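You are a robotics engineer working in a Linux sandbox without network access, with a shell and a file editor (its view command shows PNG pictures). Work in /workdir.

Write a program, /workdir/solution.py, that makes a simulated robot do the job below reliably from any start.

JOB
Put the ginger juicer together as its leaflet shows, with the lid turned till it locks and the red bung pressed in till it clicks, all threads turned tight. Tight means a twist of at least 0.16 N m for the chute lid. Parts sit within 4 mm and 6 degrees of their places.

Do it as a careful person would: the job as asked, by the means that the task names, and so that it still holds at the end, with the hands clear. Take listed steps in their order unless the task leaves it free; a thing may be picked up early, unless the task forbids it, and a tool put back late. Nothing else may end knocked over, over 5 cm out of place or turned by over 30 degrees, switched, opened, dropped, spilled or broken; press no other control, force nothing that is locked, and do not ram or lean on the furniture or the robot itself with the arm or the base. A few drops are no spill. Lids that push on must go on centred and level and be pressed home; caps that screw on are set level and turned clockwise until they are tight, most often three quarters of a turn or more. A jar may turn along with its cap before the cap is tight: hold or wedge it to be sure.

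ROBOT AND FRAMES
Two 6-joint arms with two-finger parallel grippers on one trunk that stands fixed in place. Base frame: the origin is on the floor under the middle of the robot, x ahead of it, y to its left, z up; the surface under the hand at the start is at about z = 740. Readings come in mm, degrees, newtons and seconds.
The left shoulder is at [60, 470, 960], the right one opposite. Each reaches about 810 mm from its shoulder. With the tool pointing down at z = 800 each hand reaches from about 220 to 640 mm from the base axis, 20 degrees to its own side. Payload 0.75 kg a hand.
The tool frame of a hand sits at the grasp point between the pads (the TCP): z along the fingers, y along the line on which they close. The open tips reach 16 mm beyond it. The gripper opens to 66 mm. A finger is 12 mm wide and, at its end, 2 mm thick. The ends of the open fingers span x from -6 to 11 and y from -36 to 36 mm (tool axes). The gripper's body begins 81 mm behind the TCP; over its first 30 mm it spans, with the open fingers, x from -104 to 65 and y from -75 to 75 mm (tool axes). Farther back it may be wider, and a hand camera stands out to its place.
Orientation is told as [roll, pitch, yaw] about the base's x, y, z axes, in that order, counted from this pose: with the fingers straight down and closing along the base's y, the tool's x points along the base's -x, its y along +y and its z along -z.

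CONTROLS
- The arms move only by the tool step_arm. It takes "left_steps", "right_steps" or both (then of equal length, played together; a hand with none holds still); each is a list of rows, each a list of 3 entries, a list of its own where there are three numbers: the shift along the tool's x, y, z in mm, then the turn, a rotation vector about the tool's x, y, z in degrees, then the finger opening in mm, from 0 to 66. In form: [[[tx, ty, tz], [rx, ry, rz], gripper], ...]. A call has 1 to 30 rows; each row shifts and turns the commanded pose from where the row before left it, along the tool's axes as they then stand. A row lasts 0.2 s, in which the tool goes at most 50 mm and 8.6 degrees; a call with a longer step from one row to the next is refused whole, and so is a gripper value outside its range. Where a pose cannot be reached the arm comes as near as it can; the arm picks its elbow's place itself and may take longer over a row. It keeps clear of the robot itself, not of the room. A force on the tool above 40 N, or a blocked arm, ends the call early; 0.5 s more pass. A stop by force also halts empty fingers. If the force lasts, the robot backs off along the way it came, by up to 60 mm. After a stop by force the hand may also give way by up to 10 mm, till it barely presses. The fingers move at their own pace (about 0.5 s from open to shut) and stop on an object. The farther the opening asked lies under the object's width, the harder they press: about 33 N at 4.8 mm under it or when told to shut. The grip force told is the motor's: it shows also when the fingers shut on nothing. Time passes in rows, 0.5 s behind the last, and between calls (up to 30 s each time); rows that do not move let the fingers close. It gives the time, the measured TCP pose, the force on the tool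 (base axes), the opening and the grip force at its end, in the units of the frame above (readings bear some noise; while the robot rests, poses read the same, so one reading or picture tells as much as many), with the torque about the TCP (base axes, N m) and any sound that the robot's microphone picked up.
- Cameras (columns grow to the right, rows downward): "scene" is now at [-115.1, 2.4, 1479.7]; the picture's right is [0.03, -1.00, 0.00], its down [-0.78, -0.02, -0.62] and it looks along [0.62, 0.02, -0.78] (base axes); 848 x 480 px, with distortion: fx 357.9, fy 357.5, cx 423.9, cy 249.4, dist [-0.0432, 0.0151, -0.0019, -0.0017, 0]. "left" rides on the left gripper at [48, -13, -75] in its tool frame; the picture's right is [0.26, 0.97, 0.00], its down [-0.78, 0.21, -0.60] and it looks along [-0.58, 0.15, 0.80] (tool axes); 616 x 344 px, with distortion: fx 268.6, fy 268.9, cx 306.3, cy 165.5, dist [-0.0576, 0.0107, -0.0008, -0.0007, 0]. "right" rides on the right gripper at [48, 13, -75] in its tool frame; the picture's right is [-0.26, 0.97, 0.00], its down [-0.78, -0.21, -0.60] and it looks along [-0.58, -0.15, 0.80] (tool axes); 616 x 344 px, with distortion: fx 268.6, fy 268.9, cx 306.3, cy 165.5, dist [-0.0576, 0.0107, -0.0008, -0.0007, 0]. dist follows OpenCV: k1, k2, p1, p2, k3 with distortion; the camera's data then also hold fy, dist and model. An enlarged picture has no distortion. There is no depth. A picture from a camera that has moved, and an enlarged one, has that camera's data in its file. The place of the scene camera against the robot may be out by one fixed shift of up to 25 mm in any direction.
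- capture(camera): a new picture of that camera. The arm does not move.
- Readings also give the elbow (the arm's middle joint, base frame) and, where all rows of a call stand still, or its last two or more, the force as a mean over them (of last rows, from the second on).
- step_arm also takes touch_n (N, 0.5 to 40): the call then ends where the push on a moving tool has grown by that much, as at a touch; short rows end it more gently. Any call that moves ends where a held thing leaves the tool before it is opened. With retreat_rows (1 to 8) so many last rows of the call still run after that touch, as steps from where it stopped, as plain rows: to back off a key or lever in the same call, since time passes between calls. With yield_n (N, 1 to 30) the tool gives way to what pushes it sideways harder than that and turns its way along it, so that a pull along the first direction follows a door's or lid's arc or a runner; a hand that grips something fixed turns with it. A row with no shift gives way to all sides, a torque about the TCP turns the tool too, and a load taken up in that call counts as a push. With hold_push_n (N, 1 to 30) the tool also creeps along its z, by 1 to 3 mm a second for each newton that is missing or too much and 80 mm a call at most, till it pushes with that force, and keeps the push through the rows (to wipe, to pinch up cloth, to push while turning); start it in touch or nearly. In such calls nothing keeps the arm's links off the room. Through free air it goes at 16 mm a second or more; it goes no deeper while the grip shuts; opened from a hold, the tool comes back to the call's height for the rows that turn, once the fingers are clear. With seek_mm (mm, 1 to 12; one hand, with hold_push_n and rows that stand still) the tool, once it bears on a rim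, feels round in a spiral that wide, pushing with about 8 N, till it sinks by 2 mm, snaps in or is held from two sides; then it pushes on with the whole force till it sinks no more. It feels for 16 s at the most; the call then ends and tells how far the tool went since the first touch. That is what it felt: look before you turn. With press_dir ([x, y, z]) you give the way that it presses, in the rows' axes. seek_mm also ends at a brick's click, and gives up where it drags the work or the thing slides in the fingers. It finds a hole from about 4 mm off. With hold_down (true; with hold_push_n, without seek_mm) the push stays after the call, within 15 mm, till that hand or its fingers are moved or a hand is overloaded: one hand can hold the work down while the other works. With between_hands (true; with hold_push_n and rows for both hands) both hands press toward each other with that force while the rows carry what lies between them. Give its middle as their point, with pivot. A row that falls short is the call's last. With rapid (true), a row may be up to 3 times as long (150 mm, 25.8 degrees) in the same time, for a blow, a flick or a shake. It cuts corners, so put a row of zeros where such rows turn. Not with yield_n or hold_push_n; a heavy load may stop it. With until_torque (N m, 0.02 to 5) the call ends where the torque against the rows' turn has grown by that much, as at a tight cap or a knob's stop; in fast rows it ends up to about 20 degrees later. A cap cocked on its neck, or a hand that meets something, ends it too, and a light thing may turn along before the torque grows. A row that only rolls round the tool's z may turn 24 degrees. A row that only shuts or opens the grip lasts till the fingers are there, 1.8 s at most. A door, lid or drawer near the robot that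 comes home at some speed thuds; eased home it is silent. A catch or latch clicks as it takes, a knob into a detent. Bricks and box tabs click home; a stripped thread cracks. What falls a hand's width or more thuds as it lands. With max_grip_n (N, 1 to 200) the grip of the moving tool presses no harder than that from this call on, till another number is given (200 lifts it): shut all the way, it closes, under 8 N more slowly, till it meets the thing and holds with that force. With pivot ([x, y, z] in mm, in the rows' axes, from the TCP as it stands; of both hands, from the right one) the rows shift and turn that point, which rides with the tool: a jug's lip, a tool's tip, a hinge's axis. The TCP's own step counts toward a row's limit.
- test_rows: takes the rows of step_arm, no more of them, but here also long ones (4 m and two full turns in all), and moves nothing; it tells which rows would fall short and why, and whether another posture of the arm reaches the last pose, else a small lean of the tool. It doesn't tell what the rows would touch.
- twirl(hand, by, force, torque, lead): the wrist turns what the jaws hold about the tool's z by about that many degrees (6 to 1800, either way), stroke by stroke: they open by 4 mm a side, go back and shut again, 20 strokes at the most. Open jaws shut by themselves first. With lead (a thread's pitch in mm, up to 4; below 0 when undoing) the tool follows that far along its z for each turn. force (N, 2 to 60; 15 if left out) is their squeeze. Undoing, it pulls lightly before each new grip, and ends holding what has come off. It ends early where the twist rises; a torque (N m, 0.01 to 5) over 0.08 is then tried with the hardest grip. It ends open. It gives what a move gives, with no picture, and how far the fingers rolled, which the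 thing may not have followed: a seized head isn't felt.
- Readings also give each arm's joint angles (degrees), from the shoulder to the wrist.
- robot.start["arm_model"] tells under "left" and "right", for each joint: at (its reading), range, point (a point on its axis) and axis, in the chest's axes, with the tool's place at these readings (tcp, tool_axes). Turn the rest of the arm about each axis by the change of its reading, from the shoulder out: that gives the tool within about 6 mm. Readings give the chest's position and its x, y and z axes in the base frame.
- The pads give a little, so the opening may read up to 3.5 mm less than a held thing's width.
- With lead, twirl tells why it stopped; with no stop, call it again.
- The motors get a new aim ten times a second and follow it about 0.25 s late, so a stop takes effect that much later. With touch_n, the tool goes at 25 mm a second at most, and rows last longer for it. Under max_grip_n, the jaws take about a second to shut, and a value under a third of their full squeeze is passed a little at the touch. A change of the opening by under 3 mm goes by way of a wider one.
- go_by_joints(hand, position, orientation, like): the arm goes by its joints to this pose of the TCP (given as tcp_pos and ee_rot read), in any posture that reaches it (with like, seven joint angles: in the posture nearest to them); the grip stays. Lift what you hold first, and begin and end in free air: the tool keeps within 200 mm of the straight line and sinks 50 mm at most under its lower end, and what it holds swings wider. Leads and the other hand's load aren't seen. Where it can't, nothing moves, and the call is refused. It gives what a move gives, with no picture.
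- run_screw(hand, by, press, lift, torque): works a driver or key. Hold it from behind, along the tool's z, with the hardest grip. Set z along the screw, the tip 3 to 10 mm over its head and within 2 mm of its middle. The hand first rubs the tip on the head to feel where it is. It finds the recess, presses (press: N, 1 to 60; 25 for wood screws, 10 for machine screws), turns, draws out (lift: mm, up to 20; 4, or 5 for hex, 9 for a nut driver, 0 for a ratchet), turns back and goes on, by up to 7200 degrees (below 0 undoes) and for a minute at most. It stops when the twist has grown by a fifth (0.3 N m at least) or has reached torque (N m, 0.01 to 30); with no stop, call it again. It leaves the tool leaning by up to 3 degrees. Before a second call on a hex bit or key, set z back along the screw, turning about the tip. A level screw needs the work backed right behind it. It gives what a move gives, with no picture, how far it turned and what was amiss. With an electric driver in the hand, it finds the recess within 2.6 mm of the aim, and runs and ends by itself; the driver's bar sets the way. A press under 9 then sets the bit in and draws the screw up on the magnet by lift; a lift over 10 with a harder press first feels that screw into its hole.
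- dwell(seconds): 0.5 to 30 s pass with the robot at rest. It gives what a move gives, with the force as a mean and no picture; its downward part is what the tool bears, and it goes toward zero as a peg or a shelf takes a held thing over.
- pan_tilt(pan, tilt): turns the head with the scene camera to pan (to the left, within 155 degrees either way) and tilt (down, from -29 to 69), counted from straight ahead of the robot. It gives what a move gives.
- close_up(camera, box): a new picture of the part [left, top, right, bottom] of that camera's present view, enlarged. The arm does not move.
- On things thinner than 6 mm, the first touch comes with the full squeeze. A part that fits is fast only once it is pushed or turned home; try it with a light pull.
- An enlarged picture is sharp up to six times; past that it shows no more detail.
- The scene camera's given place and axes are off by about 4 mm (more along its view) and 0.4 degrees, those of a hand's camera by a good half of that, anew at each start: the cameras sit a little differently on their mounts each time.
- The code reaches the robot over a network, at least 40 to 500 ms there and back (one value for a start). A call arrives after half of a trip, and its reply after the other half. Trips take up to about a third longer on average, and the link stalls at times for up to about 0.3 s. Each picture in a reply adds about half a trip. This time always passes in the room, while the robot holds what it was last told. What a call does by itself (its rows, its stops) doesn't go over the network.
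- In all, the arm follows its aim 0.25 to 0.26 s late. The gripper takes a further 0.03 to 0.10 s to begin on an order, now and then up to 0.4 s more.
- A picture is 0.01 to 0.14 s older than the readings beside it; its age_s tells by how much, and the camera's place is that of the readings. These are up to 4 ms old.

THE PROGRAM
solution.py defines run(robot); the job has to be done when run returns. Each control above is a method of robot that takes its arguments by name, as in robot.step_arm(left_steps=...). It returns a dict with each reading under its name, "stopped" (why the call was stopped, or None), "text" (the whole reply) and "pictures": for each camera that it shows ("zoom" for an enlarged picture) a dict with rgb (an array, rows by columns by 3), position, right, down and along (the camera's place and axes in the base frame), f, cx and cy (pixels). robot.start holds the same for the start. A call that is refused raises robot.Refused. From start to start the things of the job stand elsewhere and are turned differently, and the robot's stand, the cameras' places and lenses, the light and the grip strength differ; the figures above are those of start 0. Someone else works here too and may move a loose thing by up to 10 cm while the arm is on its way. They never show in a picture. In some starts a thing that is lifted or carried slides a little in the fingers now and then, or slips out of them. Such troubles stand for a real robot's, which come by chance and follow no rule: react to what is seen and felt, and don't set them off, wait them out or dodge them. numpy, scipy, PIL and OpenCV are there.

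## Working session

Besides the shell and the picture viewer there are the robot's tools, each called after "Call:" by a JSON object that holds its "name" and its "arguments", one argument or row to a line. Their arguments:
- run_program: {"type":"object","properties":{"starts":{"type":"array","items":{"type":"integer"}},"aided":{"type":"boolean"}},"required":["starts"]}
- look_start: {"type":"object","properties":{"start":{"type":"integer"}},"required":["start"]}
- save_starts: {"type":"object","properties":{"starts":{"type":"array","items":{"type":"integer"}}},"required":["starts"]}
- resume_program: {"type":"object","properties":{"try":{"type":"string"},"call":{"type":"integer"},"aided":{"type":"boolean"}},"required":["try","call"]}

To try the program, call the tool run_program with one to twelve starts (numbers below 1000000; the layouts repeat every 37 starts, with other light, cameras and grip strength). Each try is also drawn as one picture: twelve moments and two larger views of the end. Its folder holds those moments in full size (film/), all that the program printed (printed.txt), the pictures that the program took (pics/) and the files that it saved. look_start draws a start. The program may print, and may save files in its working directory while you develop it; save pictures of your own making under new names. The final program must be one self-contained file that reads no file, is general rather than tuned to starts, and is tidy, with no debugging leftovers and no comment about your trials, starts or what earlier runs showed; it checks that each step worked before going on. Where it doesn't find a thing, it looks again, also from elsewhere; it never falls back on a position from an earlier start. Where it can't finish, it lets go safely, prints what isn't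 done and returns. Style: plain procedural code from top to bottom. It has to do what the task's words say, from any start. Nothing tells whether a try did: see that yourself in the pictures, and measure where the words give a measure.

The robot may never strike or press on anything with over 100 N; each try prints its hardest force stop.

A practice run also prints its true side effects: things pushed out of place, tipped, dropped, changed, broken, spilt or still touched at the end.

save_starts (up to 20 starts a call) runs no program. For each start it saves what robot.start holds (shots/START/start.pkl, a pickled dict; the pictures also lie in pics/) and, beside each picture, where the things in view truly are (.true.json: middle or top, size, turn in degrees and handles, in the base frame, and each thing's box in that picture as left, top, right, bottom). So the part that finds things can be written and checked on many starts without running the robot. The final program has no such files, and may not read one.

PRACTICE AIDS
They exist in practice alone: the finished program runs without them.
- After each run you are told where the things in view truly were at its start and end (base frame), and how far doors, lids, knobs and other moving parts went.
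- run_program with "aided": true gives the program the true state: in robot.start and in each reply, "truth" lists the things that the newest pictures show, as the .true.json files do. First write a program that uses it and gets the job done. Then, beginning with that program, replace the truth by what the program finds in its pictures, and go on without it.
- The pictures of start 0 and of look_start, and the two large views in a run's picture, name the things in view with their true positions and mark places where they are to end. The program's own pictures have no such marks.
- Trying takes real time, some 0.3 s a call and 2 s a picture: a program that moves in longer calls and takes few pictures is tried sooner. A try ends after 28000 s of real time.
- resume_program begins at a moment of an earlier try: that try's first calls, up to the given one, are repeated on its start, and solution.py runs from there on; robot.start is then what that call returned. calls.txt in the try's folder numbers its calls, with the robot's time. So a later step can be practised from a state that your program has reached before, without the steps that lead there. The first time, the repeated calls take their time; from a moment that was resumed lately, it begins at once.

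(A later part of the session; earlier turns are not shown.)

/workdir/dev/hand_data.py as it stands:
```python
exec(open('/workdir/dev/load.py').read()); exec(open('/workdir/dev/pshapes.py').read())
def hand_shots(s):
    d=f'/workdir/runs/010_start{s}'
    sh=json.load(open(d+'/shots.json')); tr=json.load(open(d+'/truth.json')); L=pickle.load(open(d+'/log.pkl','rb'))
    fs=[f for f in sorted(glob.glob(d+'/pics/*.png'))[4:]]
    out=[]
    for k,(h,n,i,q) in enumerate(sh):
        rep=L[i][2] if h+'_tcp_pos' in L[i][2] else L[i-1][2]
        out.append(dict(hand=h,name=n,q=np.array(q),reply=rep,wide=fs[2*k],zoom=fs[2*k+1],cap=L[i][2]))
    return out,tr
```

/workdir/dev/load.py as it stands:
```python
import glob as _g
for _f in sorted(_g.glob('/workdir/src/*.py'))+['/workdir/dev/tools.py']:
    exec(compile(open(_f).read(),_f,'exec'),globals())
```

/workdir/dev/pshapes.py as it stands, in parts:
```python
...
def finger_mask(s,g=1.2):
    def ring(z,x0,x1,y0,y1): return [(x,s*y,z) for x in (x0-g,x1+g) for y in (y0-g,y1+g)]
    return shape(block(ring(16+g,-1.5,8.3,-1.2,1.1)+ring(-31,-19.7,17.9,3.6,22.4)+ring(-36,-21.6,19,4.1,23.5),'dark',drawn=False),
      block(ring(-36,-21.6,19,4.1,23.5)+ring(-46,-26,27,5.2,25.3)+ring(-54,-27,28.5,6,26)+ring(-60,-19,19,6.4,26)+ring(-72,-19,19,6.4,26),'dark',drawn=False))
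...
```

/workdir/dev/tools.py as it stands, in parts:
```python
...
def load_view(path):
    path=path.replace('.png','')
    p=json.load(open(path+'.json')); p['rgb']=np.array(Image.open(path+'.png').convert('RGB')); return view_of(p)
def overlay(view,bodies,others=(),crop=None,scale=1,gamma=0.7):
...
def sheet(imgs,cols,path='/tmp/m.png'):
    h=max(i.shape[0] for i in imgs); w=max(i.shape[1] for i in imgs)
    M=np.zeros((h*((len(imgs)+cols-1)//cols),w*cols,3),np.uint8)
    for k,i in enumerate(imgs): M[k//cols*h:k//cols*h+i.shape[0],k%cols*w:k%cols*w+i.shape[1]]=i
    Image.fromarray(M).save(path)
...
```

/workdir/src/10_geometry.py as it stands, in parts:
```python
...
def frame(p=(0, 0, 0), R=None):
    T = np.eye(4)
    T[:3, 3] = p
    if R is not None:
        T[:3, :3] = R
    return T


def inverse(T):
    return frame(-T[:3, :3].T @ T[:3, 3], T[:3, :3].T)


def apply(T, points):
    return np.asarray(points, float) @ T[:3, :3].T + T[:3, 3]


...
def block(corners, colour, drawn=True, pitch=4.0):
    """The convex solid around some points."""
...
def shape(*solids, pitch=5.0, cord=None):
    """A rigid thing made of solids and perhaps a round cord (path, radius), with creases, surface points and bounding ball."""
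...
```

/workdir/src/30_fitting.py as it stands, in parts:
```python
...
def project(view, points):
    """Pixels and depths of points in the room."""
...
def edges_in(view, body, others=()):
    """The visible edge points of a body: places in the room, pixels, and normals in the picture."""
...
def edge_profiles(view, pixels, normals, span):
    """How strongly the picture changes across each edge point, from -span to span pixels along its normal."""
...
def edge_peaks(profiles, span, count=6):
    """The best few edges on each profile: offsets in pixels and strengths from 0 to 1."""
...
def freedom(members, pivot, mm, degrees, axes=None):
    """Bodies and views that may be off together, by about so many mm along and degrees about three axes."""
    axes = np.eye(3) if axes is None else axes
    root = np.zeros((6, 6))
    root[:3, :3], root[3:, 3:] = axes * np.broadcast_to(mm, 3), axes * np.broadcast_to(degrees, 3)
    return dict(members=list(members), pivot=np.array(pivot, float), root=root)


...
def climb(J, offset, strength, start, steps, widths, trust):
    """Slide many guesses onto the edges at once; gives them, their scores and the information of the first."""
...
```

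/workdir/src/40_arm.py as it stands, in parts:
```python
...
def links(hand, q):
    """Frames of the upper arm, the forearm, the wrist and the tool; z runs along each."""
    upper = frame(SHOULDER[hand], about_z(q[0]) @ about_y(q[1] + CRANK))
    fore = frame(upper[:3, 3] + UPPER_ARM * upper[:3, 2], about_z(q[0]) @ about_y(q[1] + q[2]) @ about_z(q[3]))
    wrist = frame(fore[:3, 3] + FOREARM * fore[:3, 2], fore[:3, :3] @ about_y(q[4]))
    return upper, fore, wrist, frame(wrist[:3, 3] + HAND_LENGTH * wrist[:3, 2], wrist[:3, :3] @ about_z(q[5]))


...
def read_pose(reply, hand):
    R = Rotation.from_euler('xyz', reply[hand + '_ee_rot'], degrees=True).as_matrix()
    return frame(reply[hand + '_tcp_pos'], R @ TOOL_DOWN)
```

```bash
cd /workdir; cat > dev/servo1.py <<'E'
exec(open('/workdir/dev/load.py').read())
def grav(h,q):
    u,f,w,t=links(h,q); J=[(UP,u[:3,3]),(u[:3,1],u[:3,3]),(u[:3,1],f[:3,3]),(f[:3,2],w[:3,3]),(w[:3,1],w[:3,3]),(t[:3,2],t[:3,3])]
    M=[(0.8,apply(u,[0,0,200]),1),(0.75,apply(f,[0,0,170]),2),(0.8,apply(t,[-10,0,-110]),5)]
    return np.array([sum(m*9.81*np.cross((p-c)/1000,-UP)@a for m,p,k in M if k>=j) for j,(a,c) in enumerate(J)])
import matplotlib
E
python3 -c "import matplotlib" ; sed -i '$d' dev/servo1.py; cat >> dev/servo1.py <<'E'
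D=pickle.load(open('/workdir/runs/011_start0/data.pkl','rb'))
prev=None
for h,qc,q,qr,f,t in D[:34]:
    print(h[0],'dcmd',(qc-prev[0]).round(1) if prev else '','err',(q-qc).round(2),'dq',(q-prev[1]).round(1) if prev else '', 'g',grav(h,q)[1:5].round(1))
    prev=(qc,q)
E
python3 dev/servo1.py
```

```text
l dcmd  err [-0.14  0.14  0.89 -0.25  0.27  0.02] dq  g [ 4.7  3.5 -0.1  0.1]
l dcmd [0. 0. 0. 0. 0. 0.] err [-0.03  0.25  0.78 -0.19  0.19  0.11] dq [ 0.1  0.1 -0.1  0.1 -0.1  0.1] g [ 4.7  3.5 -0.1  0.1]
l dcmd [-0.3  0.3  0.3  0.4  0.   0.8] err [ 0.09  0.09  0.51 -0.01 -0.15 -0.47] dq [-0.2  0.1 -0.   0.6 -0.3  0.2] g [ 4.7  3.5 -0.1  0.1]
l dcmd [-0.1 -0.4 -0.6  0.5  0.  -1.3] err [ 0.24  0.62  0.71 -0.52  0.04  0.61] dq [ 0.   0.2 -0.4 -0.1  0.2 -0.2] g [ 4.7  3.5 -0.1  0.1]
l dcmd [-0.  -0.   0.3 -1.3  1.9  1.9] err [ 0.08  0.62  0.38  0.25 -0.1  -0.27] dq [-0.2 -0.   0.  -0.5  1.7  1.1] g [ 4.7  3.5 -0.1  0. ]
l dcmd [-1.  -0.8 -0.1 -0.2 -1.6 -1.2] err [-0.02  1.36  0.47  0.13  0.56 -0.08] dq [-1.1 -0.1 -0.  -0.3 -1.  -1. ] g [ 4.7  3.5 -0.1  0. ]
l dcmd [ 2.4  0.4 -0.1  3.7  0.6  0.7] err [-0.3   0.9   0.6  -0.2   0.22 -0.43] dq [ 2.1 -0.1 -0.   3.4  0.3  0.3] g [ 4.7  3.5 -0.1  0. ]
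l dcmd [-1.3 -0.3  0.4 -2.9 -2.8 -2. ] err [0.11 1.18 0.19 0.23 0.4  0.13] dq [-0.9  0.  -0.  -2.5 -2.6 -1.5] g [ 4.7  3.6 -0.1  0.1]
l dcmd [ 0.2  0.4 -0.2 -0.   1.9  0.3] err [-0.17  0.79  0.46  0.09 -0.13 -0.03] dq [-0.1 -0.   0.1 -0.2  1.4  0.1] g [ 4.7  3.5 -0.1  0.1]
l dcmd [ 0.3  0.9  0.3 -1.4  1.   0. ] err [-0.15  0.18  0.1  -0.05 -0.11 -0.05] dq [ 0.4  0.3 -0.1 -1.5  1.1 -0. ] g [ 4.7  3.5 -0.   0. ]
l dcmd [ 0.1 -1.   0.4  1.2 -3.   0.3] err [-0.3   1.16 -0.09 -0.11  0.55 -0.18] dq [ 0.   0.   0.2  1.1 -2.3  0.2] g [ 4.7  3.5 -0.1  0.1]
l dcmd [ -25.5  -14.5    8.3   -3.1    7.7 -168.1] err [ 0.04  0.91  0.16  0.05 -0.25  0.11] dq [ -25.1  -14.8    8.5   -3.     6.8 -167.9] g [ 3.3  3.7 -0.1  0.2]
l dcmd [0. 0. 0. 0. 0. 0.] err [ 0.04  0.86  0.23  0.05 -0.15 -0.18] dq [ 0.  -0.1  0.1 -0.   0.1 -0.3] g [ 3.3  3.7 -0.1  0.2]
l dcmd [-0.2  0.1  0.5 -2.5  0.4  1.8] err [ 0.17  0.75  0.15  0.29 -0.31 -0.14] dq [-0.1  0.   0.4 -2.2  0.2  1.9] g [ 3.3  3.7 -0.1  0.2]
l dcmd [ 0.1 -0.5 -0.   2.9  1.  -2.4] err [-0.08  0.8   0.23 -0.21 -0.27 -0.16] dq [-0.2 -0.5  0.1  2.4  1.  -2.4] g [ 3.3  3.7 -0.1  0.2]
l dcmd [-0.6  0.4 -0.8  0.8 -1.1 -1.9] err [ 0.29  0.42  0.96 -0.46  0.46  0.3 ] dq [-0.2 -0.  -0.1  0.5 -0.3 -1.5] g [ 3.3  3.7 -0.1  0.2]
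l dcmd [ 0.1  0.5  0.8 -2.1 -0.3  3.1] err [ 0.11 -0.12  0.18 -0.07  0.15 -0.21] dq [-0.  -0.   0.  -1.7 -0.6  2.6] g [ 3.3  3.7 -0.1  0.2]
l dcmd [ 0.8 -0.  -0.3  0.8 -0.4  0.9] err [-0.13  0.15  0.47 -0.21  0.31 -0.11] dq [ 0.6  0.3 -0.   0.7 -0.2  1. ] g [ 3.3  3.7 -0.1  0.2]
l dcmd [-1.4 -0.5 -0.2 -2.   0.9 -2.6] err [0.06 0.69 0.45 0.23 0.28 0.05] dq [-1.2  0.  -0.2 -1.6  0.9 -2.4] g [ 3.3  3.7 -0.1  0.2]
l dcmd [ 1.6  0.   0.4  4.   0.1 -0.3] err [-0.2   0.62  0.12 -0.29  0.17  0.22] dq [ 1.3 -0.1  0.1  3.4 -0.  -0.2] g [ 3.3  3.7 -0.1  0.2]
l dcmd [-1.2  0.9 -0.5 -2.9 -0.4  1. ] err [ 0.12  0.04  0.62  0.37  0.5  -0.16] dq [-0.9  0.4 -0.  -2.2 -0.   0.6] g [ 3.3  3.7 -0.1  0.2]
l dcmd [ 1.2 -0.9  0.1 -0.   0.5 -1.3] err [-0.06  0.94  0.51 -0.18 -0.13  0.41] dq [ 1.   0.  -0.  -0.6 -0.1 -0.7] g [ 3.3  3.7 -0.1  0.2]
l dcmd [ -8.1  23.5 -21.3 -10.2  -5.7  52.4] err [ 0.08  0.23  0.95  0.28  0.29 -0.14] dq [ -8.   22.8 -20.8  -9.8  -5.2  51.8] g [5.8 3.7 0.1 0.2]
l dcmd [0. 0. 0. 0. 0. 0.] err [ 0.08  0.27  0.9   0.21  0.11 -0.12] dq [-0.   0.  -0.  -0.1 -0.2  0. ] g [5.8 3.7 0.1 0.2]
l dcmd [-0.2  0.3 -0.3  0.4 -0.3 -1.3] err [0.09 0.28 0.87 0.09 0.44 0.38] dq [-0.2  0.3 -0.3  0.3  0.1 -0.8] g [5.8 3.7 0.1 0.2]
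l dcmd [ 0.  -0.7  0.3 -2.1 -1.4  3.5] err [0.07 1.01 0.57 0.15 0.25 0.05] dq [-0.  -0.  -0.  -2.  -1.6  3.1] g [5.8 3.8 0.1 0.2]
l dcmd [ 0.1  0.4  0.4  1.1  1.3 -1.5] err [-0.08  0.55  0.23 -0.2  -0.22  0.01] dq [-0.  -0.   0.   0.7  0.8 -1.6] g [5.8 3.8 0.1 0.2]
l dcmd [ 0.2 -0.6  0.2 -0.3 -1.2 -2. ] err [-0.19  1.07  0.46  0.06  0.03  0.44] dq [ 0.1 -0.   0.5  0.  -1.  -1.6] g [5.8 3.8 0.1 0.2]
l dcmd [-0.3  1.4 -1.4  1.1 -1.6  1.3] err [ 0.17  0.13  1.   -0.    0.42 -0.24] dq [ 0.   0.4 -0.9  1.1 -1.2  0.7] g [5.9 3.8 0.1 0.3]
l dcmd [ 0.6 -0.9  0.4  0.1  4.3  1. ] err [-0.31  1.1   0.58  0.16 -0.45 -0.39] dq [ 0.2  0.  -0.   0.3  3.4  0.8] g [5.9 3.7 0.1 0.2]
l dcmd [ 0.5  0.2  0.  -0.5 -1.2 -0.8] err [-0.29  0.8   0.68  0.32 -0.17 -0.02] dq [ 0.6 -0.1  0.1 -0.4 -0.9 -0.5] g [5.9 3.7 0.1 0.2]
l dcmd [-1.  -0.  -0.8  1.4 -0.8 -1.9] err [ 0.11  0.86  0.82 -0.09  0.56 -0.04] dq [-0.6  0.  -0.6  1.  -0.  -1.9] g [5.9 3.8 0.1 0.2]
l dcmd [ 0.3  0.6  1.5 -1.  -0.5  6.1] err [-0.23  0.27  0.27  0.22 -0.06 -0.42] dq [-0.  -0.   1.  -0.7 -1.2  5.7] g [5.9 3.8 0.1 0.2]
l dcmd [  6.3 -19.   23.2  21.6 -12.9 -61.2] err [-0.38  0.99  0.25 -0.    0.33 -0.01] dq [  6.1 -18.3  23.2  21.3 -12.6 -60.8] g [ 3.9  3.8 -0.2  0.3]Traceback (most recent call last):
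  File "<string>", line 1, in <module>
    import matplotlib
ModuleNotFoundError: No module named 'matplotlib'
```

```bash
cd /workdir; cat > dev/servo2.py <<'E'
exec(open('/workdir/dev/servo1.py').read().split('D=pickle')[0])
for s in (0,3):
  D=pickle.load(open(f'/workdir/runs/011_start{s}/data.pkl','rb'))
  for hh in HANDS:
    X=[d for d in D if d[0]==hh]; out=[]
    for j in range(6):
        A=[];b=[]
        for p,d in zip(X,X[1:]):
            dq=d[2][j]-p[2][j]; dc=d[1][j]-p[1][j]
            if abs(dq)>0.2 and dq*dc>0: A.append([grav(hh,d[2])[j],np.sign(dq),1]); b.append(d[2][j]-d[1][j])
        A=np.array(A);b=np.array(b); c=np.linalg.solve(A.T@A+np.diag([.01,0,1 if j in(1,2,3,4) else 0]),A.T@b); out.append(f"q{j}: g{c[0]:.2f} f{c[1]:.2f} c{c[2]:.2f} sd{(b-A@c).std():.2f}")
    print(s,hh[0],' | '.join(out))
L=pickle.load(open('/workdir/runs/011_start0/log.pkl','rb'))
print(L[5][2]['text']); print([round(x[2].get('wall',0),1) for x in L[1:30]]); print([x[2]['time'] for x in L[1:30]])
E
python3 dev/servo2.py
```

```text
0 l q0: g0.00 f-0.12 c-0.07 sd0.09 | q1: g0.13 f-0.61 c-0.03 sd0.21 | q2: g0.17 f-0.36 c-0.06 sd0.25 | q3: g0.29 f-0.17 c0.03 sd0.16 | q4: g-0.46 f-0.19 c0.12 sd0.22 | q5: g0.12 f-0.19 c-0.09 sd0.16
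0 r q0: g0.00 f-0.16 c0.02 sd0.10 | q1: g0.17 f-0.68 c-0.05 sd0.13 | q2: g0.14 f-0.38 c-0.01 sd0.18 | q3: g0.77 f-0.23 c-0.01 sd0.17 | q4: g0.47 f-0.27 c-0.06 sd0.19 | q5: g-0.03 f-0.17 c0.03 sd0.21
3 l q0: g0.00 f-0.12 c0.01 sd0.17 | q1: g0.14 f-0.51 c-0.08 sd0.23 | q2: g0.15 f-0.32 c-0.07 sd0.33 | q3: g0.56 f-0.20 c-0.01 sd0.14 | q4: g0.45 f-0.22 c0.08 sd0.24 | q5: g-0.12 f-0.20 c0.00 sd0.20
3 r q0: g0.00 f-0.11 c-0.07 sd0.15 | q1: g0.19 f-0.62 c-0.24 sd0.18 | q2: g0.16 f-0.37 c-0.06 sd0.34 | q3: g0.41 f-0.16 c0.06 sd0.19 | q4: g-0.35 f-0.25 c0.03 sd0.26 | q5: g0.55 f-0.22 c-0.03 sd0.24
time: 11.7
left_tcp_pos: [430.3, 383.7, 982.1]
left_ee_rot: [-1.1, 13.5, -158.2]
left_ft_force: [-1.6, 0.0, 3.3]
left_ft_torque: [-0.02, 0.25, 0.12]
left_width: 66.0
left_finger_force: 0.1
left_joint angles: [18.1, -0.4, 0.0, 106.7, -10.5, 64.4, -136.2]
left_elbow: [115.1, 452.0, 1260.0]
right_tcp_pos: [250.8, -399.2, 1096.6]
right_ee_rot: [-0.3, 0.4, 0.0]
right_ft_force: [4.4, 1.7, 2.2]
right_ft_torque: [0.11, -0.18, -0.01]
right_width: 66.0
right_finger_force: 0.0
right_joint angles: [20.5, -28.6, 0.0, 110.1, -0.1, 99.0, 20.4]
right_elbow: [-25.0, -502.1, 1252.0]
left joints allow a turn about the tool's z of: [30.0, -310.0]
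chest position: [-0.3, -0.0, 960.0]
chest axes: [[1.0, 0.0, 0.0], [0.0, 1.0, 0.0], [0.0, 0.0, 1.0]]
head pan, tilt: [1.5, 51.5]
[1.2, 1.4, 3.1, 2.0, 0.7, 0.6, 0.7, 0.6, 1.2, 0.6, 0.6, 0.6, 0.6, 2.5, 1.5, 0.6, 0.6, 0.6, 0.7, 1.2, 0.5, 0.5, 0.6, 0.6, 2.0, 0.8, 0.6, 1.3, 0.6]
[1.8, 3.6, 8.8, 10.7, 11.7, 12.7, 13.8, 14.8, 15.7, 16.7, 17.7, 18.7, 19.7, 24.5, 26.3, 27.3, 28.3, 29.3, 30.3, 31.4, 32.4, 33.3, 34.4, 35.4, 37.8, 39.6, 40.6, 41.6, 42.6]
```

```bash
cd /workdir; cat > dev/servo3.py <<'E'
exec(open('/workdir/dev/servo1.py').read().split('D=pickle')[0])
G=np.array([0,.15,.15,.4,.4,0]);F=np.array([.13,.55,.38,.19,.22,.19])
for s in (3,):
  D=pickle.load(open(f'/workdir/runs/011_start{s}/data.pkl','rb'))
  for hh in HANDS:
    X=[d for d in D if d[0]==hh]
    for g in range(7):
        Y=X[11*g:11*g+11]; E=np.array([d[2]-d[1]-G*grav(hh,d[2]) for d in Y])
        R=[]
        for p,d,e in zip(Y,Y[1:],E[1:]):
            dq=d[2]-p[2]; dc=d[1]-p[1]; R.append(np.where((abs(dq)>.2)&(dq*dc>0),e+F*np.sign(dq),np.nan))
        print(hh[0],Y[0][1].round(),'mean',np.nanmean(R,0),'sd',np.nanstd(R,0))
    d=X[3]; print(d[2],d[3])
E
python3 dev/servo3.py 2>/dev/null
```

```text
l [-18.  -1. 106.  10.  64. 136.] mean [ 0.2   0.02 -0.37 -0.06  0.14  0.11] sd [0.17 0.12 0.21 0.14 0.2  0.24]
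l [-43. -16. 115.   7.  70. -33.] mean [-0.08 -0.02 -0.3  -0.03  0.02 -0.09] sd [0.18 0.17 0.   0.15 0.07 0.22]
l [-51.   8.  94.  -4.  65.  18.] mean [ 0.09 -0.2   0.03  0.04  0.01  0.07] sd [0.04 0.   0.05 0.1  0.19 0.17]
l [-44. -11. 117.  17.  51. -39.] mean [-0.03 -0.19  0.02 -0.03  0.11 -0.03] sd [0.15 0.09 0.12 0.12 0.25 0.21]
l [-49.  35.  59.  26.  63. 128.] mean [ 0.01 -0.23 -0.09 -0.01  0.12  0.11] sd [0.14 0.   0.25 0.21 0.21 0.25]
l [-42.  40.  44.  -7.  86.  36.] mean [ 0.01  0.27  0.04  0.01  0.17 -0.03] sd [0.1  0.   0.57 0.12 0.4  0.14]
l [-37.  18.  75.  -2.  84.  21.] mean [-0.11 -0.12  0.1   0.02 -0.01 -0.1 ] sd [0.09 0.14 0.13 0.14 0.12 0.12]
[-18.26  -0.26 106.35  10.9   64.65 135.51] [18.3, -0.2, 0.0, 106.3, -11.0, 64.6, -135.5]
r [ 33.  16.  74.   5.  82. -31.] mean [ 0.03  0.14 -0.45  0.05  0.1   0.14] sd [0.08 0.   0.16 0.14 0.29 0.13]
r [46. 18. 73. -1. 85. 12.] mean [-0.24 -0.16 -0.37  0.13  0.05 -0.15] sd [0.16 0.1  0.18 0.07 0.19 0.12]
r [ 41.  -5. 105.  -0.  70.   0.] mean [-0.03 -0.19 -0.01 -0.01 -0.17  0.02] sd [0.15 0.03 0.2  0.18 0.21 0.21]
r [ 40. -11. 112. -16.  56.  35.] mean [-0.02 -0.3   0.14 -0.03 -0.2  -0.02] sd [0.19 0.   0.22 0.17 0.25 0.17]
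r [  22.   10.   96.  -22.   45. -140.] mean [-0.11 -0.01  0.28  0.14 -0.25 -0.14] sd [0.08 0.07 0.27 0.34 0.29 0.31]
r [  7.  18.  74.   7.  78. -33.] mean [-0.09  0.07 -0.14  0.07 -0.08 -0.03] sd [0.13 0.22 0.43 0.15 0.33 0.16]
r [  25.   15.   76.  -14.   75. -133.] mean [ 0.06  0.44  0.27  0.04 -0.2   0.13] sd [0.06 0.   0.24 0.06 0.17 0.17]
[ 33.56  17.09  73.92   4.34  81.09 -30.79] [33.5, 17.2, 0.0, 73.9, 4.3, 81.1, -30.9]
```

```bash
cd /workdir
cat > /tmp/a.py <<'E'
exec(open('/workdir/dev/hand_data.py').read())
names=set()
for s in range(37):
    A={}
    for c in ('scene','left','right'):
        for t in json.load(open(f'/workdir/shots/{s}/pics/000_{c}.true.json'))['things']: A[t['name']]=t
    names|=set(A)
    o=[(n,t['centre'],t['size'],t['yaw']) for n,t in A.items() if n not in KEY]
    if o: print(s,o)
print(names)
ims=[]
for h in HANDS:
    acc=0
    for s in (0,5):
        v=load_view(f'/workdir/shots/{s}/pics/000_{h}'); st=pickle.load(open(f'/workdir/shots/{s}/start.pkl','rb')); T=read_pose(st,h)
        F=[dict(shape=shape(*[block(b['corners'],'dark') for b in finger_mask(k,0)['solids']]),T=T@frame([0,k*33,0])) for k in (-1,1)]
        ims.append(overlay(v,F,scale=1.5,gamma=0.5))
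sheet(ims,2)
E
python3 /tmp/a.py
```

```text
Traceback (most recent call last):
  File "/tmp/a.py", line 8, in <module>
    o=[(n,t['centre'],t['size'],t['yaw']) for n,t in A.items() if n not in KEY]
                      ~^^^^^^^^
KeyError: 'size'
```

View /tmp/m.png

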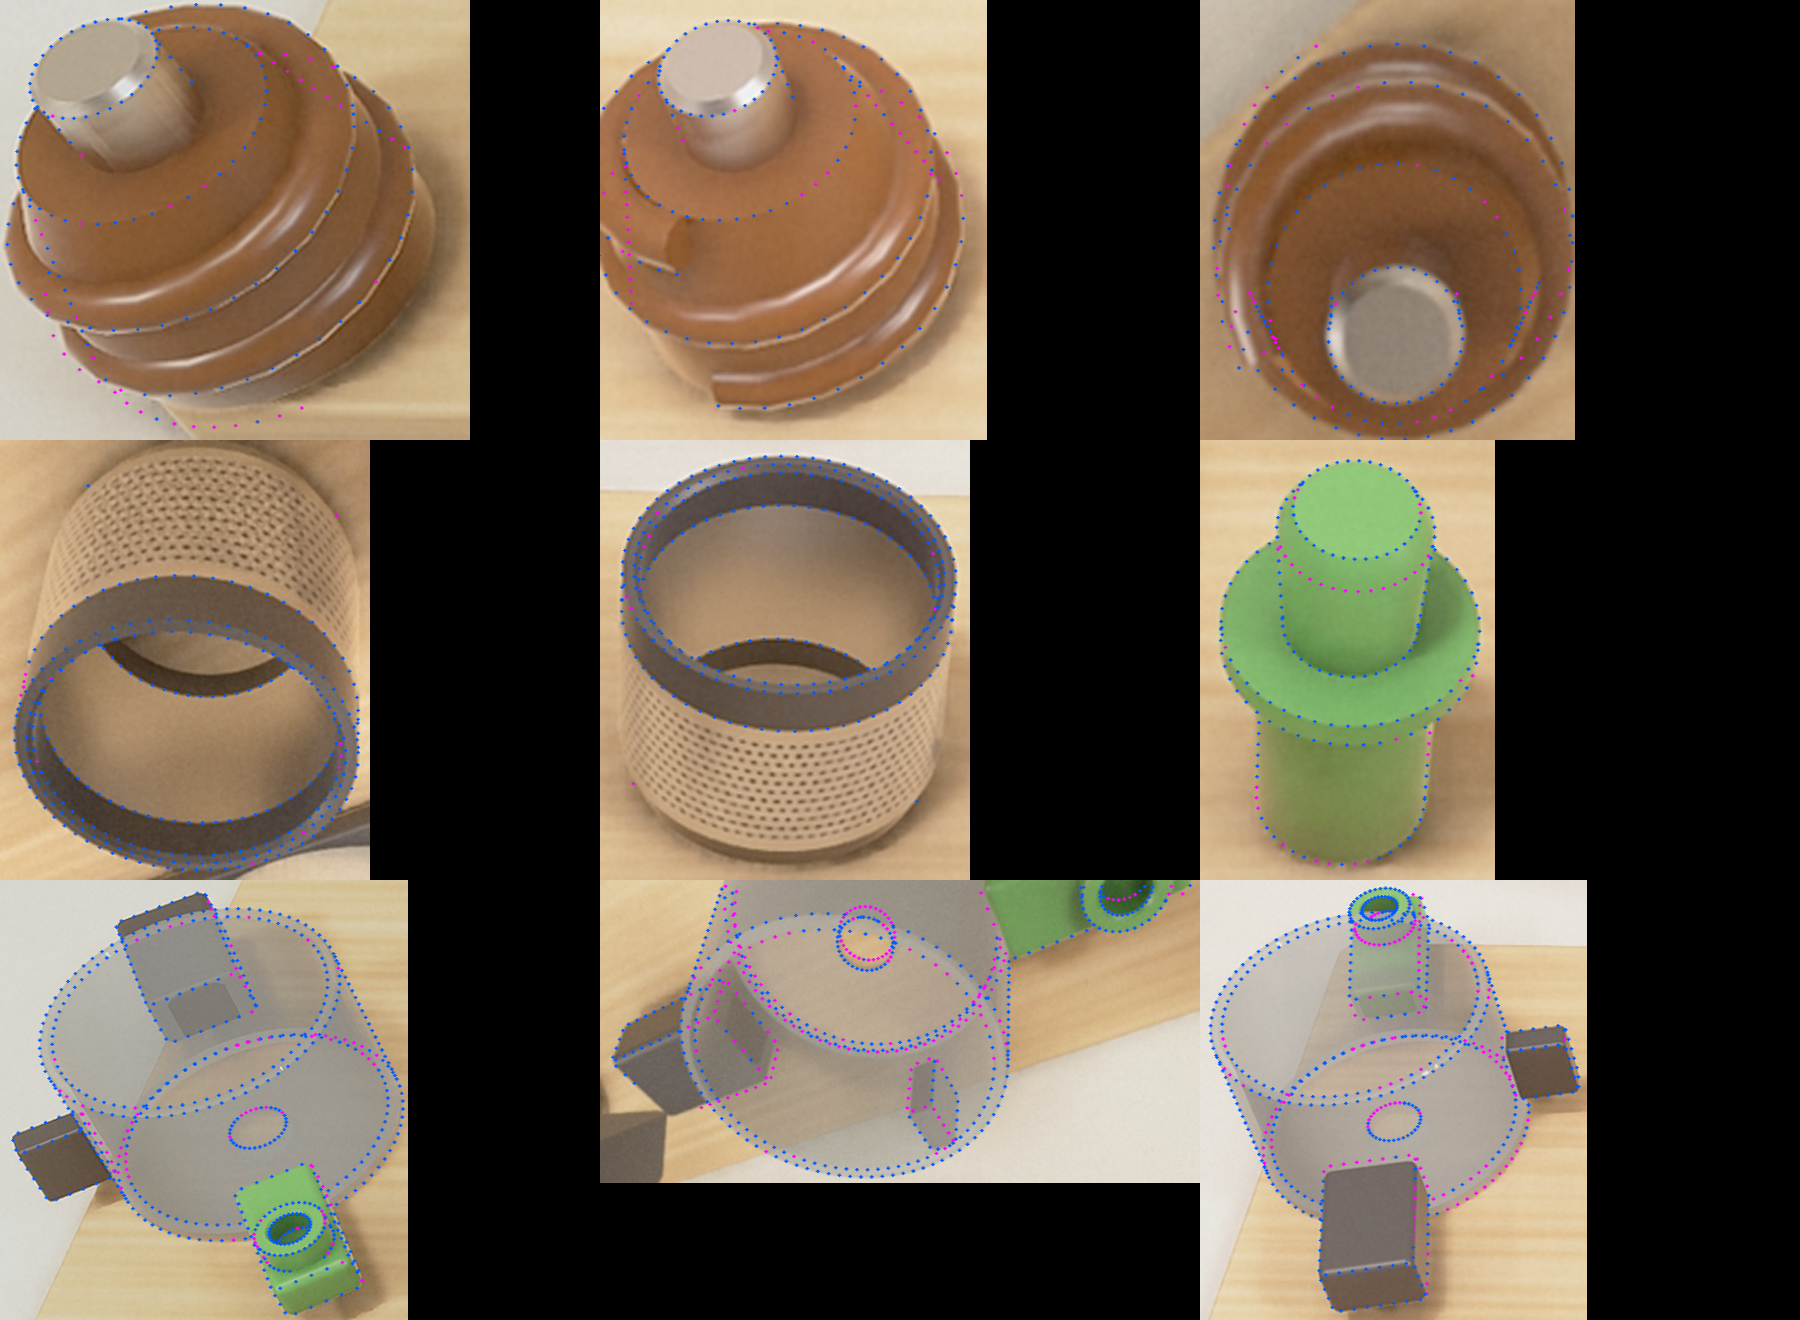

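```bash
cd /workdir; sed -i "s/o=\[(n,t\['centre'\],t\['size'\],t\['yaw'\]) for n,t in A.items() if n not in KEY\]/o=[t for n,t in A.items() if n not in KEY]/; s/if o: print(s,o)/if o and s<12: print(s,o,A.get('juicer prep board',{}).get('centre'))/" /tmp/a.py; python3 /tmp/a.py | cut -c1-400
```

```text
{'juice cup', 'juicer prep board', 'chute lid', 'bung holder', 'compress cloth', 'juicer auger', 'pulp cup', 'strainer screen', 'spout bung', 'froth sieve', 'juicer base', 'feed hopper', 'wiper cage', 'juicing bowl', 'ginger pusher'}
```

View /tmp/m.png

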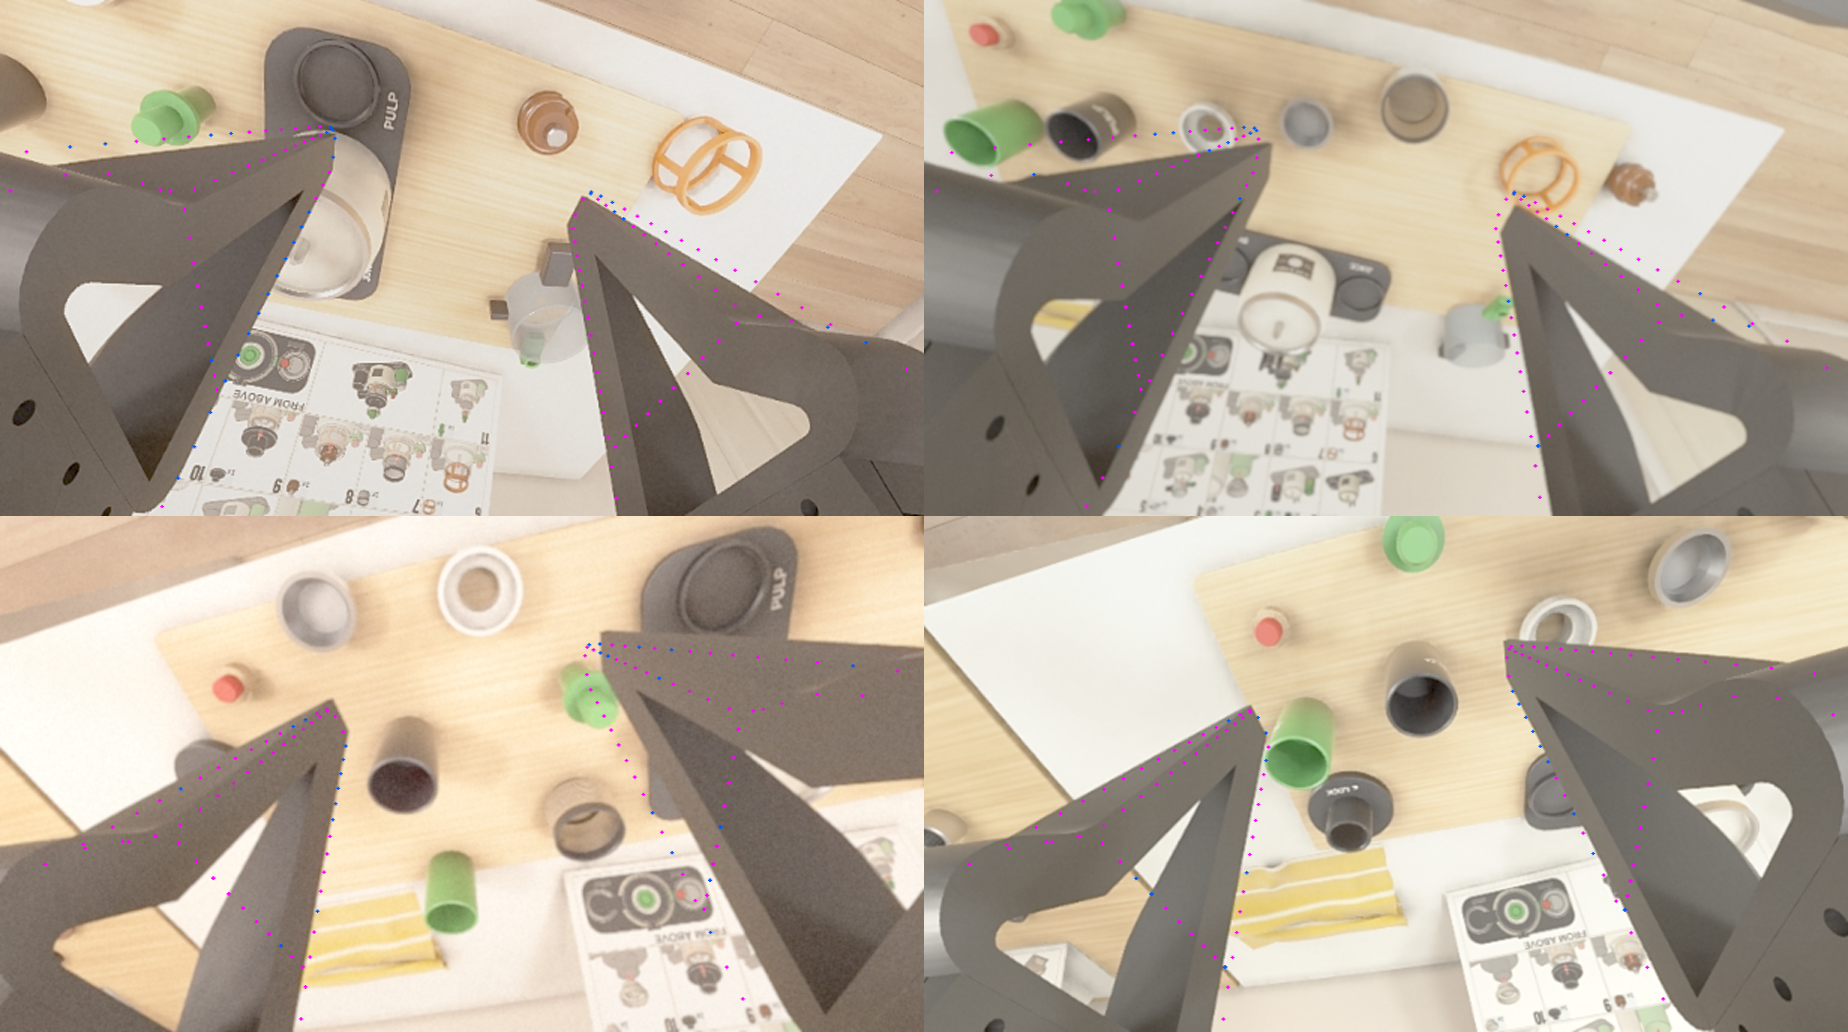

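```bash
cd /workdir; cat > dev/finger_fit.py <<'E'
exec(open('/workdir/dev/hand_data.py').read())
from scipy.spatial import cKDTree
p=dict(xa=-1.5,xb=8.3,yi=-1.2,yo=1.1,xa2=-17.3,yi2=3.0,xb2=15.5,yo2=17.0)
Z=-25
def fshape(p,s):
    f=shape(block([(x,s*y,16) for x in (p['xa'],p['xb']) for y in (p['yi'],p['yo'])]+[(x,s*y,Z) for x in (p['xa2'],p['xb2']) for y in (p['yi2'],p['yo2'])],'dark',pitch=1.5),pitch=20)
    e=f['edges']; keep=(e[:,2]>Z+1)&~((e[:,6]>0.3)&(e[:,7]*s<-0.3)); f['edges']=e[keep]; return f
V=[]
for s in range(37):
    st=pickle.load(open(f'/workdir/shots/{s}/start.pkl','rb'))
    for h in HANDS:
        v=load_view(f'/workdir/shots/{s}/pics/000_{h}'); v['T']=inverse(read_pose(st,h))@v['T']; v['image']=v['image'].astype(np.uint8); V.append((h,v,st[h+'_width']))
print('nominal',[V[i][1]['T'][:3,3] for i in range(4)])
keys=list(p)
for it in range(6):
    F={k:fshape(p,k) for k in(-1,1)}; pert={k:[fshape({**p,q:p[q]+.01},k) for q in keys] for k in(-1,1)}
    Js=[];Os=[];Ss=[];SH=[];sup=[];ims=[]
    for h,v,w in V:
        v=dict(v,image=v['image'].astype(np.float32)); B=[dict(shape=F[k],T=frame([0,k*w/2,0])) for k in(-1,1)]
        f=freedom([v],v['T'][:3,3],2.0,0.25); r=fit([v],B,[f],guesses=30); SH.append(f['shift']); sup.append(r[0][0]/2+r[1][0]/2)
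        if len(ims)<4: ims.append(overlay(v,B,scale=1.5,gamma=.5))
        for k,b in zip((-1,1),B):
            P,px,nr=edges_in(v,b,B); L=apply(inverse(b['T']),P)
            pull=np.column_stack([((project(v,P+0.1*e)[0]-px)*nr).sum(1)*10 for e in np.eye(3)])
            J=[]
            for g in pert[k]:
                Q=g['edges'][:,:3]; d,i=cKDTree(Q).query(L); J.append(np.where(d<0.05,((Q[i]-L)*pull).sum(1)/0.01,0))
            off,st=edge_peaks(edge_profiles(v,px+ (pull@f['shift'][:3]*0)[:,None]*nr,nr,14),14); Js.append(np.array(J).T);Os.append(off);Ss.append(st)
    step,_,info=climb(np.vstack(Js),np.vstack(Os),np.vstack(Ss),np.zeros(len(keys)),np.zeros((1,len(keys))),[5,4,3,2,1.5,1][min(it,3):],0.02)
    SH=np.array(SH); m=SH.mean(0)
    for q,x in zip(keys,step[0]): p[q]=round(p[q]+x-(m[0] if q[0]=='x' else 0),2)
    print(it,p,np.round(np.mean(sup),2),np.round(np.min(sup),2),'L',SH[0::2].mean(0),'R',SH[1::2].mean(0),'sd',SH.std(0))
sheet(ims,2)
E
python3 dev/finger_fit.py | sed 's/np.float64//g'
```

```text
nominal [array([ 47.77, -12.68, -74.86]), array([ 47.78,  12.44, -74.04]), array([ 47.64, -12.37, -74.63]), array([ 48.06,  12.52, -74.13])]
0 {'xa': (2.21), 'xb': (11.7), 'yi': (-1.19), 'yo': (0.93), 'xa2': (-13.3), 'yi2': (2.88), 'xb2': (19.48), 'yo2': (17.36)} 0.92 0.57 L [-3.56  0.1   2.71  0.06  1.1  -0.17] R [-3.93 -0.65  1.7  -0.01  1.06  0.12] sd [2.09 1.29 2.29 0.1  0.15 0.2 ]
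1 {'xa': (1.74), 'xb': (11.21), 'yi': (-1.19), 'yo': (0.78), 'xa2': (-13.41), 'yi2': (2.81), 'xb2': (19.2), 'yo2': (17.53)} 0.97 0.88 L [ 0.55  0.24  3.29  0.04  0.7  -0.13] R [ 0.17 -0.71  2.04 -0.01  0.71  0.11] sd [2.07 1.3  2.3  0.1  0.11 0.19]
2 {'xa': (1.38), 'xb': (10.86), 'yi': (-1.19), 'yo': (0.72), 'xa2': (-13.48), 'yi2': (2.76), 'xb2': (18.99), 'yo2': (17.63)} 0.97 0.88 L [ 0.45  0.26  3.43  0.04  0.47 -0.12] R [ 0.07 -0.72  2.17 -0.01  0.47  0.1 ] sd [2.08 1.3  2.29 0.1  0.11 0.19]
3 {'xa': (1.13), 'xb': (10.63), 'yi': (-1.18), 'yo': (0.69), 'xa2': (-13.52), 'yi2': (2.72), 'xb2': (18.85), 'yo2': (17.71)} 0.97 0.88 L [ 0.36  0.28  3.52  0.05  0.31 -0.11] R [-0.02 -0.74  2.26 -0.02  0.32  0.1 ] sd [2.08 1.31 2.29 0.1  0.11 0.19]
4 {'xa': (0.97), 'xb': (10.48), 'yi': (-1.18), 'yo': (0.68), 'xa2': (-13.53), 'yi2': (2.69), 'xb2': (18.76), 'yo2': (17.77)} 0.97 0.88 L [ 0.3   0.29  3.57  0.05  0.22 -0.11] R [-0.08 -0.76  2.31 -0.02  0.23  0.09] sd [2.08 1.31 2.29 0.11 0.11 0.18]
5 {'xa': (0.87), 'xb': (10.38), 'yi': (-1.18), 'yo': (0.68), 'xa2': (-13.54), 'yi2': (2.67), 'xb2': (18.69), 'yo2': (17.82)} 0.97 0.88 L [ 0.26  0.31  3.62  0.06  0.15 -0.1 ] R [-0.11 -0.77  2.36 -0.03  0.16  0.09] sd [2.08 1.32 2.28 0.11 0.11 0.18]
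```

```bash
cd /workdir; sed -i "s/^p=dict.*/p=dict(xa=-0.9,xb=8.9,yi=-0.1,yo=1.8,xa2=-15,yi2=3.8,xb2=17.5,yo2=19.0)/; s/for it in range(6)/for it in range(5)/" dev/finger_fit.py; python3 dev/finger_fit.py | sed 's/np.float64//g' | tail -2
```

```text
3 {'xa': (-1.06), 'xb': (8.79), 'yi': (-0.09), 'yo': (1.83), 'xa2': (-15.2), 'yi2': (3.71), 'xb2': (17.22), 'yo2': (19.11)} 0.97 0.89 L [ 0.17 -0.1   0.78  0.06 -0.05 -0.1 ] R [-0.22 -0.37 -0.51 -0.03 -0.03  0.08] sd [2.15 1.25 2.35 0.11 0.11 0.17]
4 {'xa': (-1.02), 'xb': (8.82), 'yi': (-0.1), 'yo': (1.82), 'xa2': (-15.18), 'yi2': (3.7), 'xb2': (17.24), 'yo2': (19.13)} 0.97 0.89 L [ 0.17 -0.09  0.79  0.06 -0.03 -0.09] R [-0.22 -0.38 -0.5  -0.03 -0.02  0.08] sd [2.15 1.25 2.35 0.11 0.11 0.17]
```

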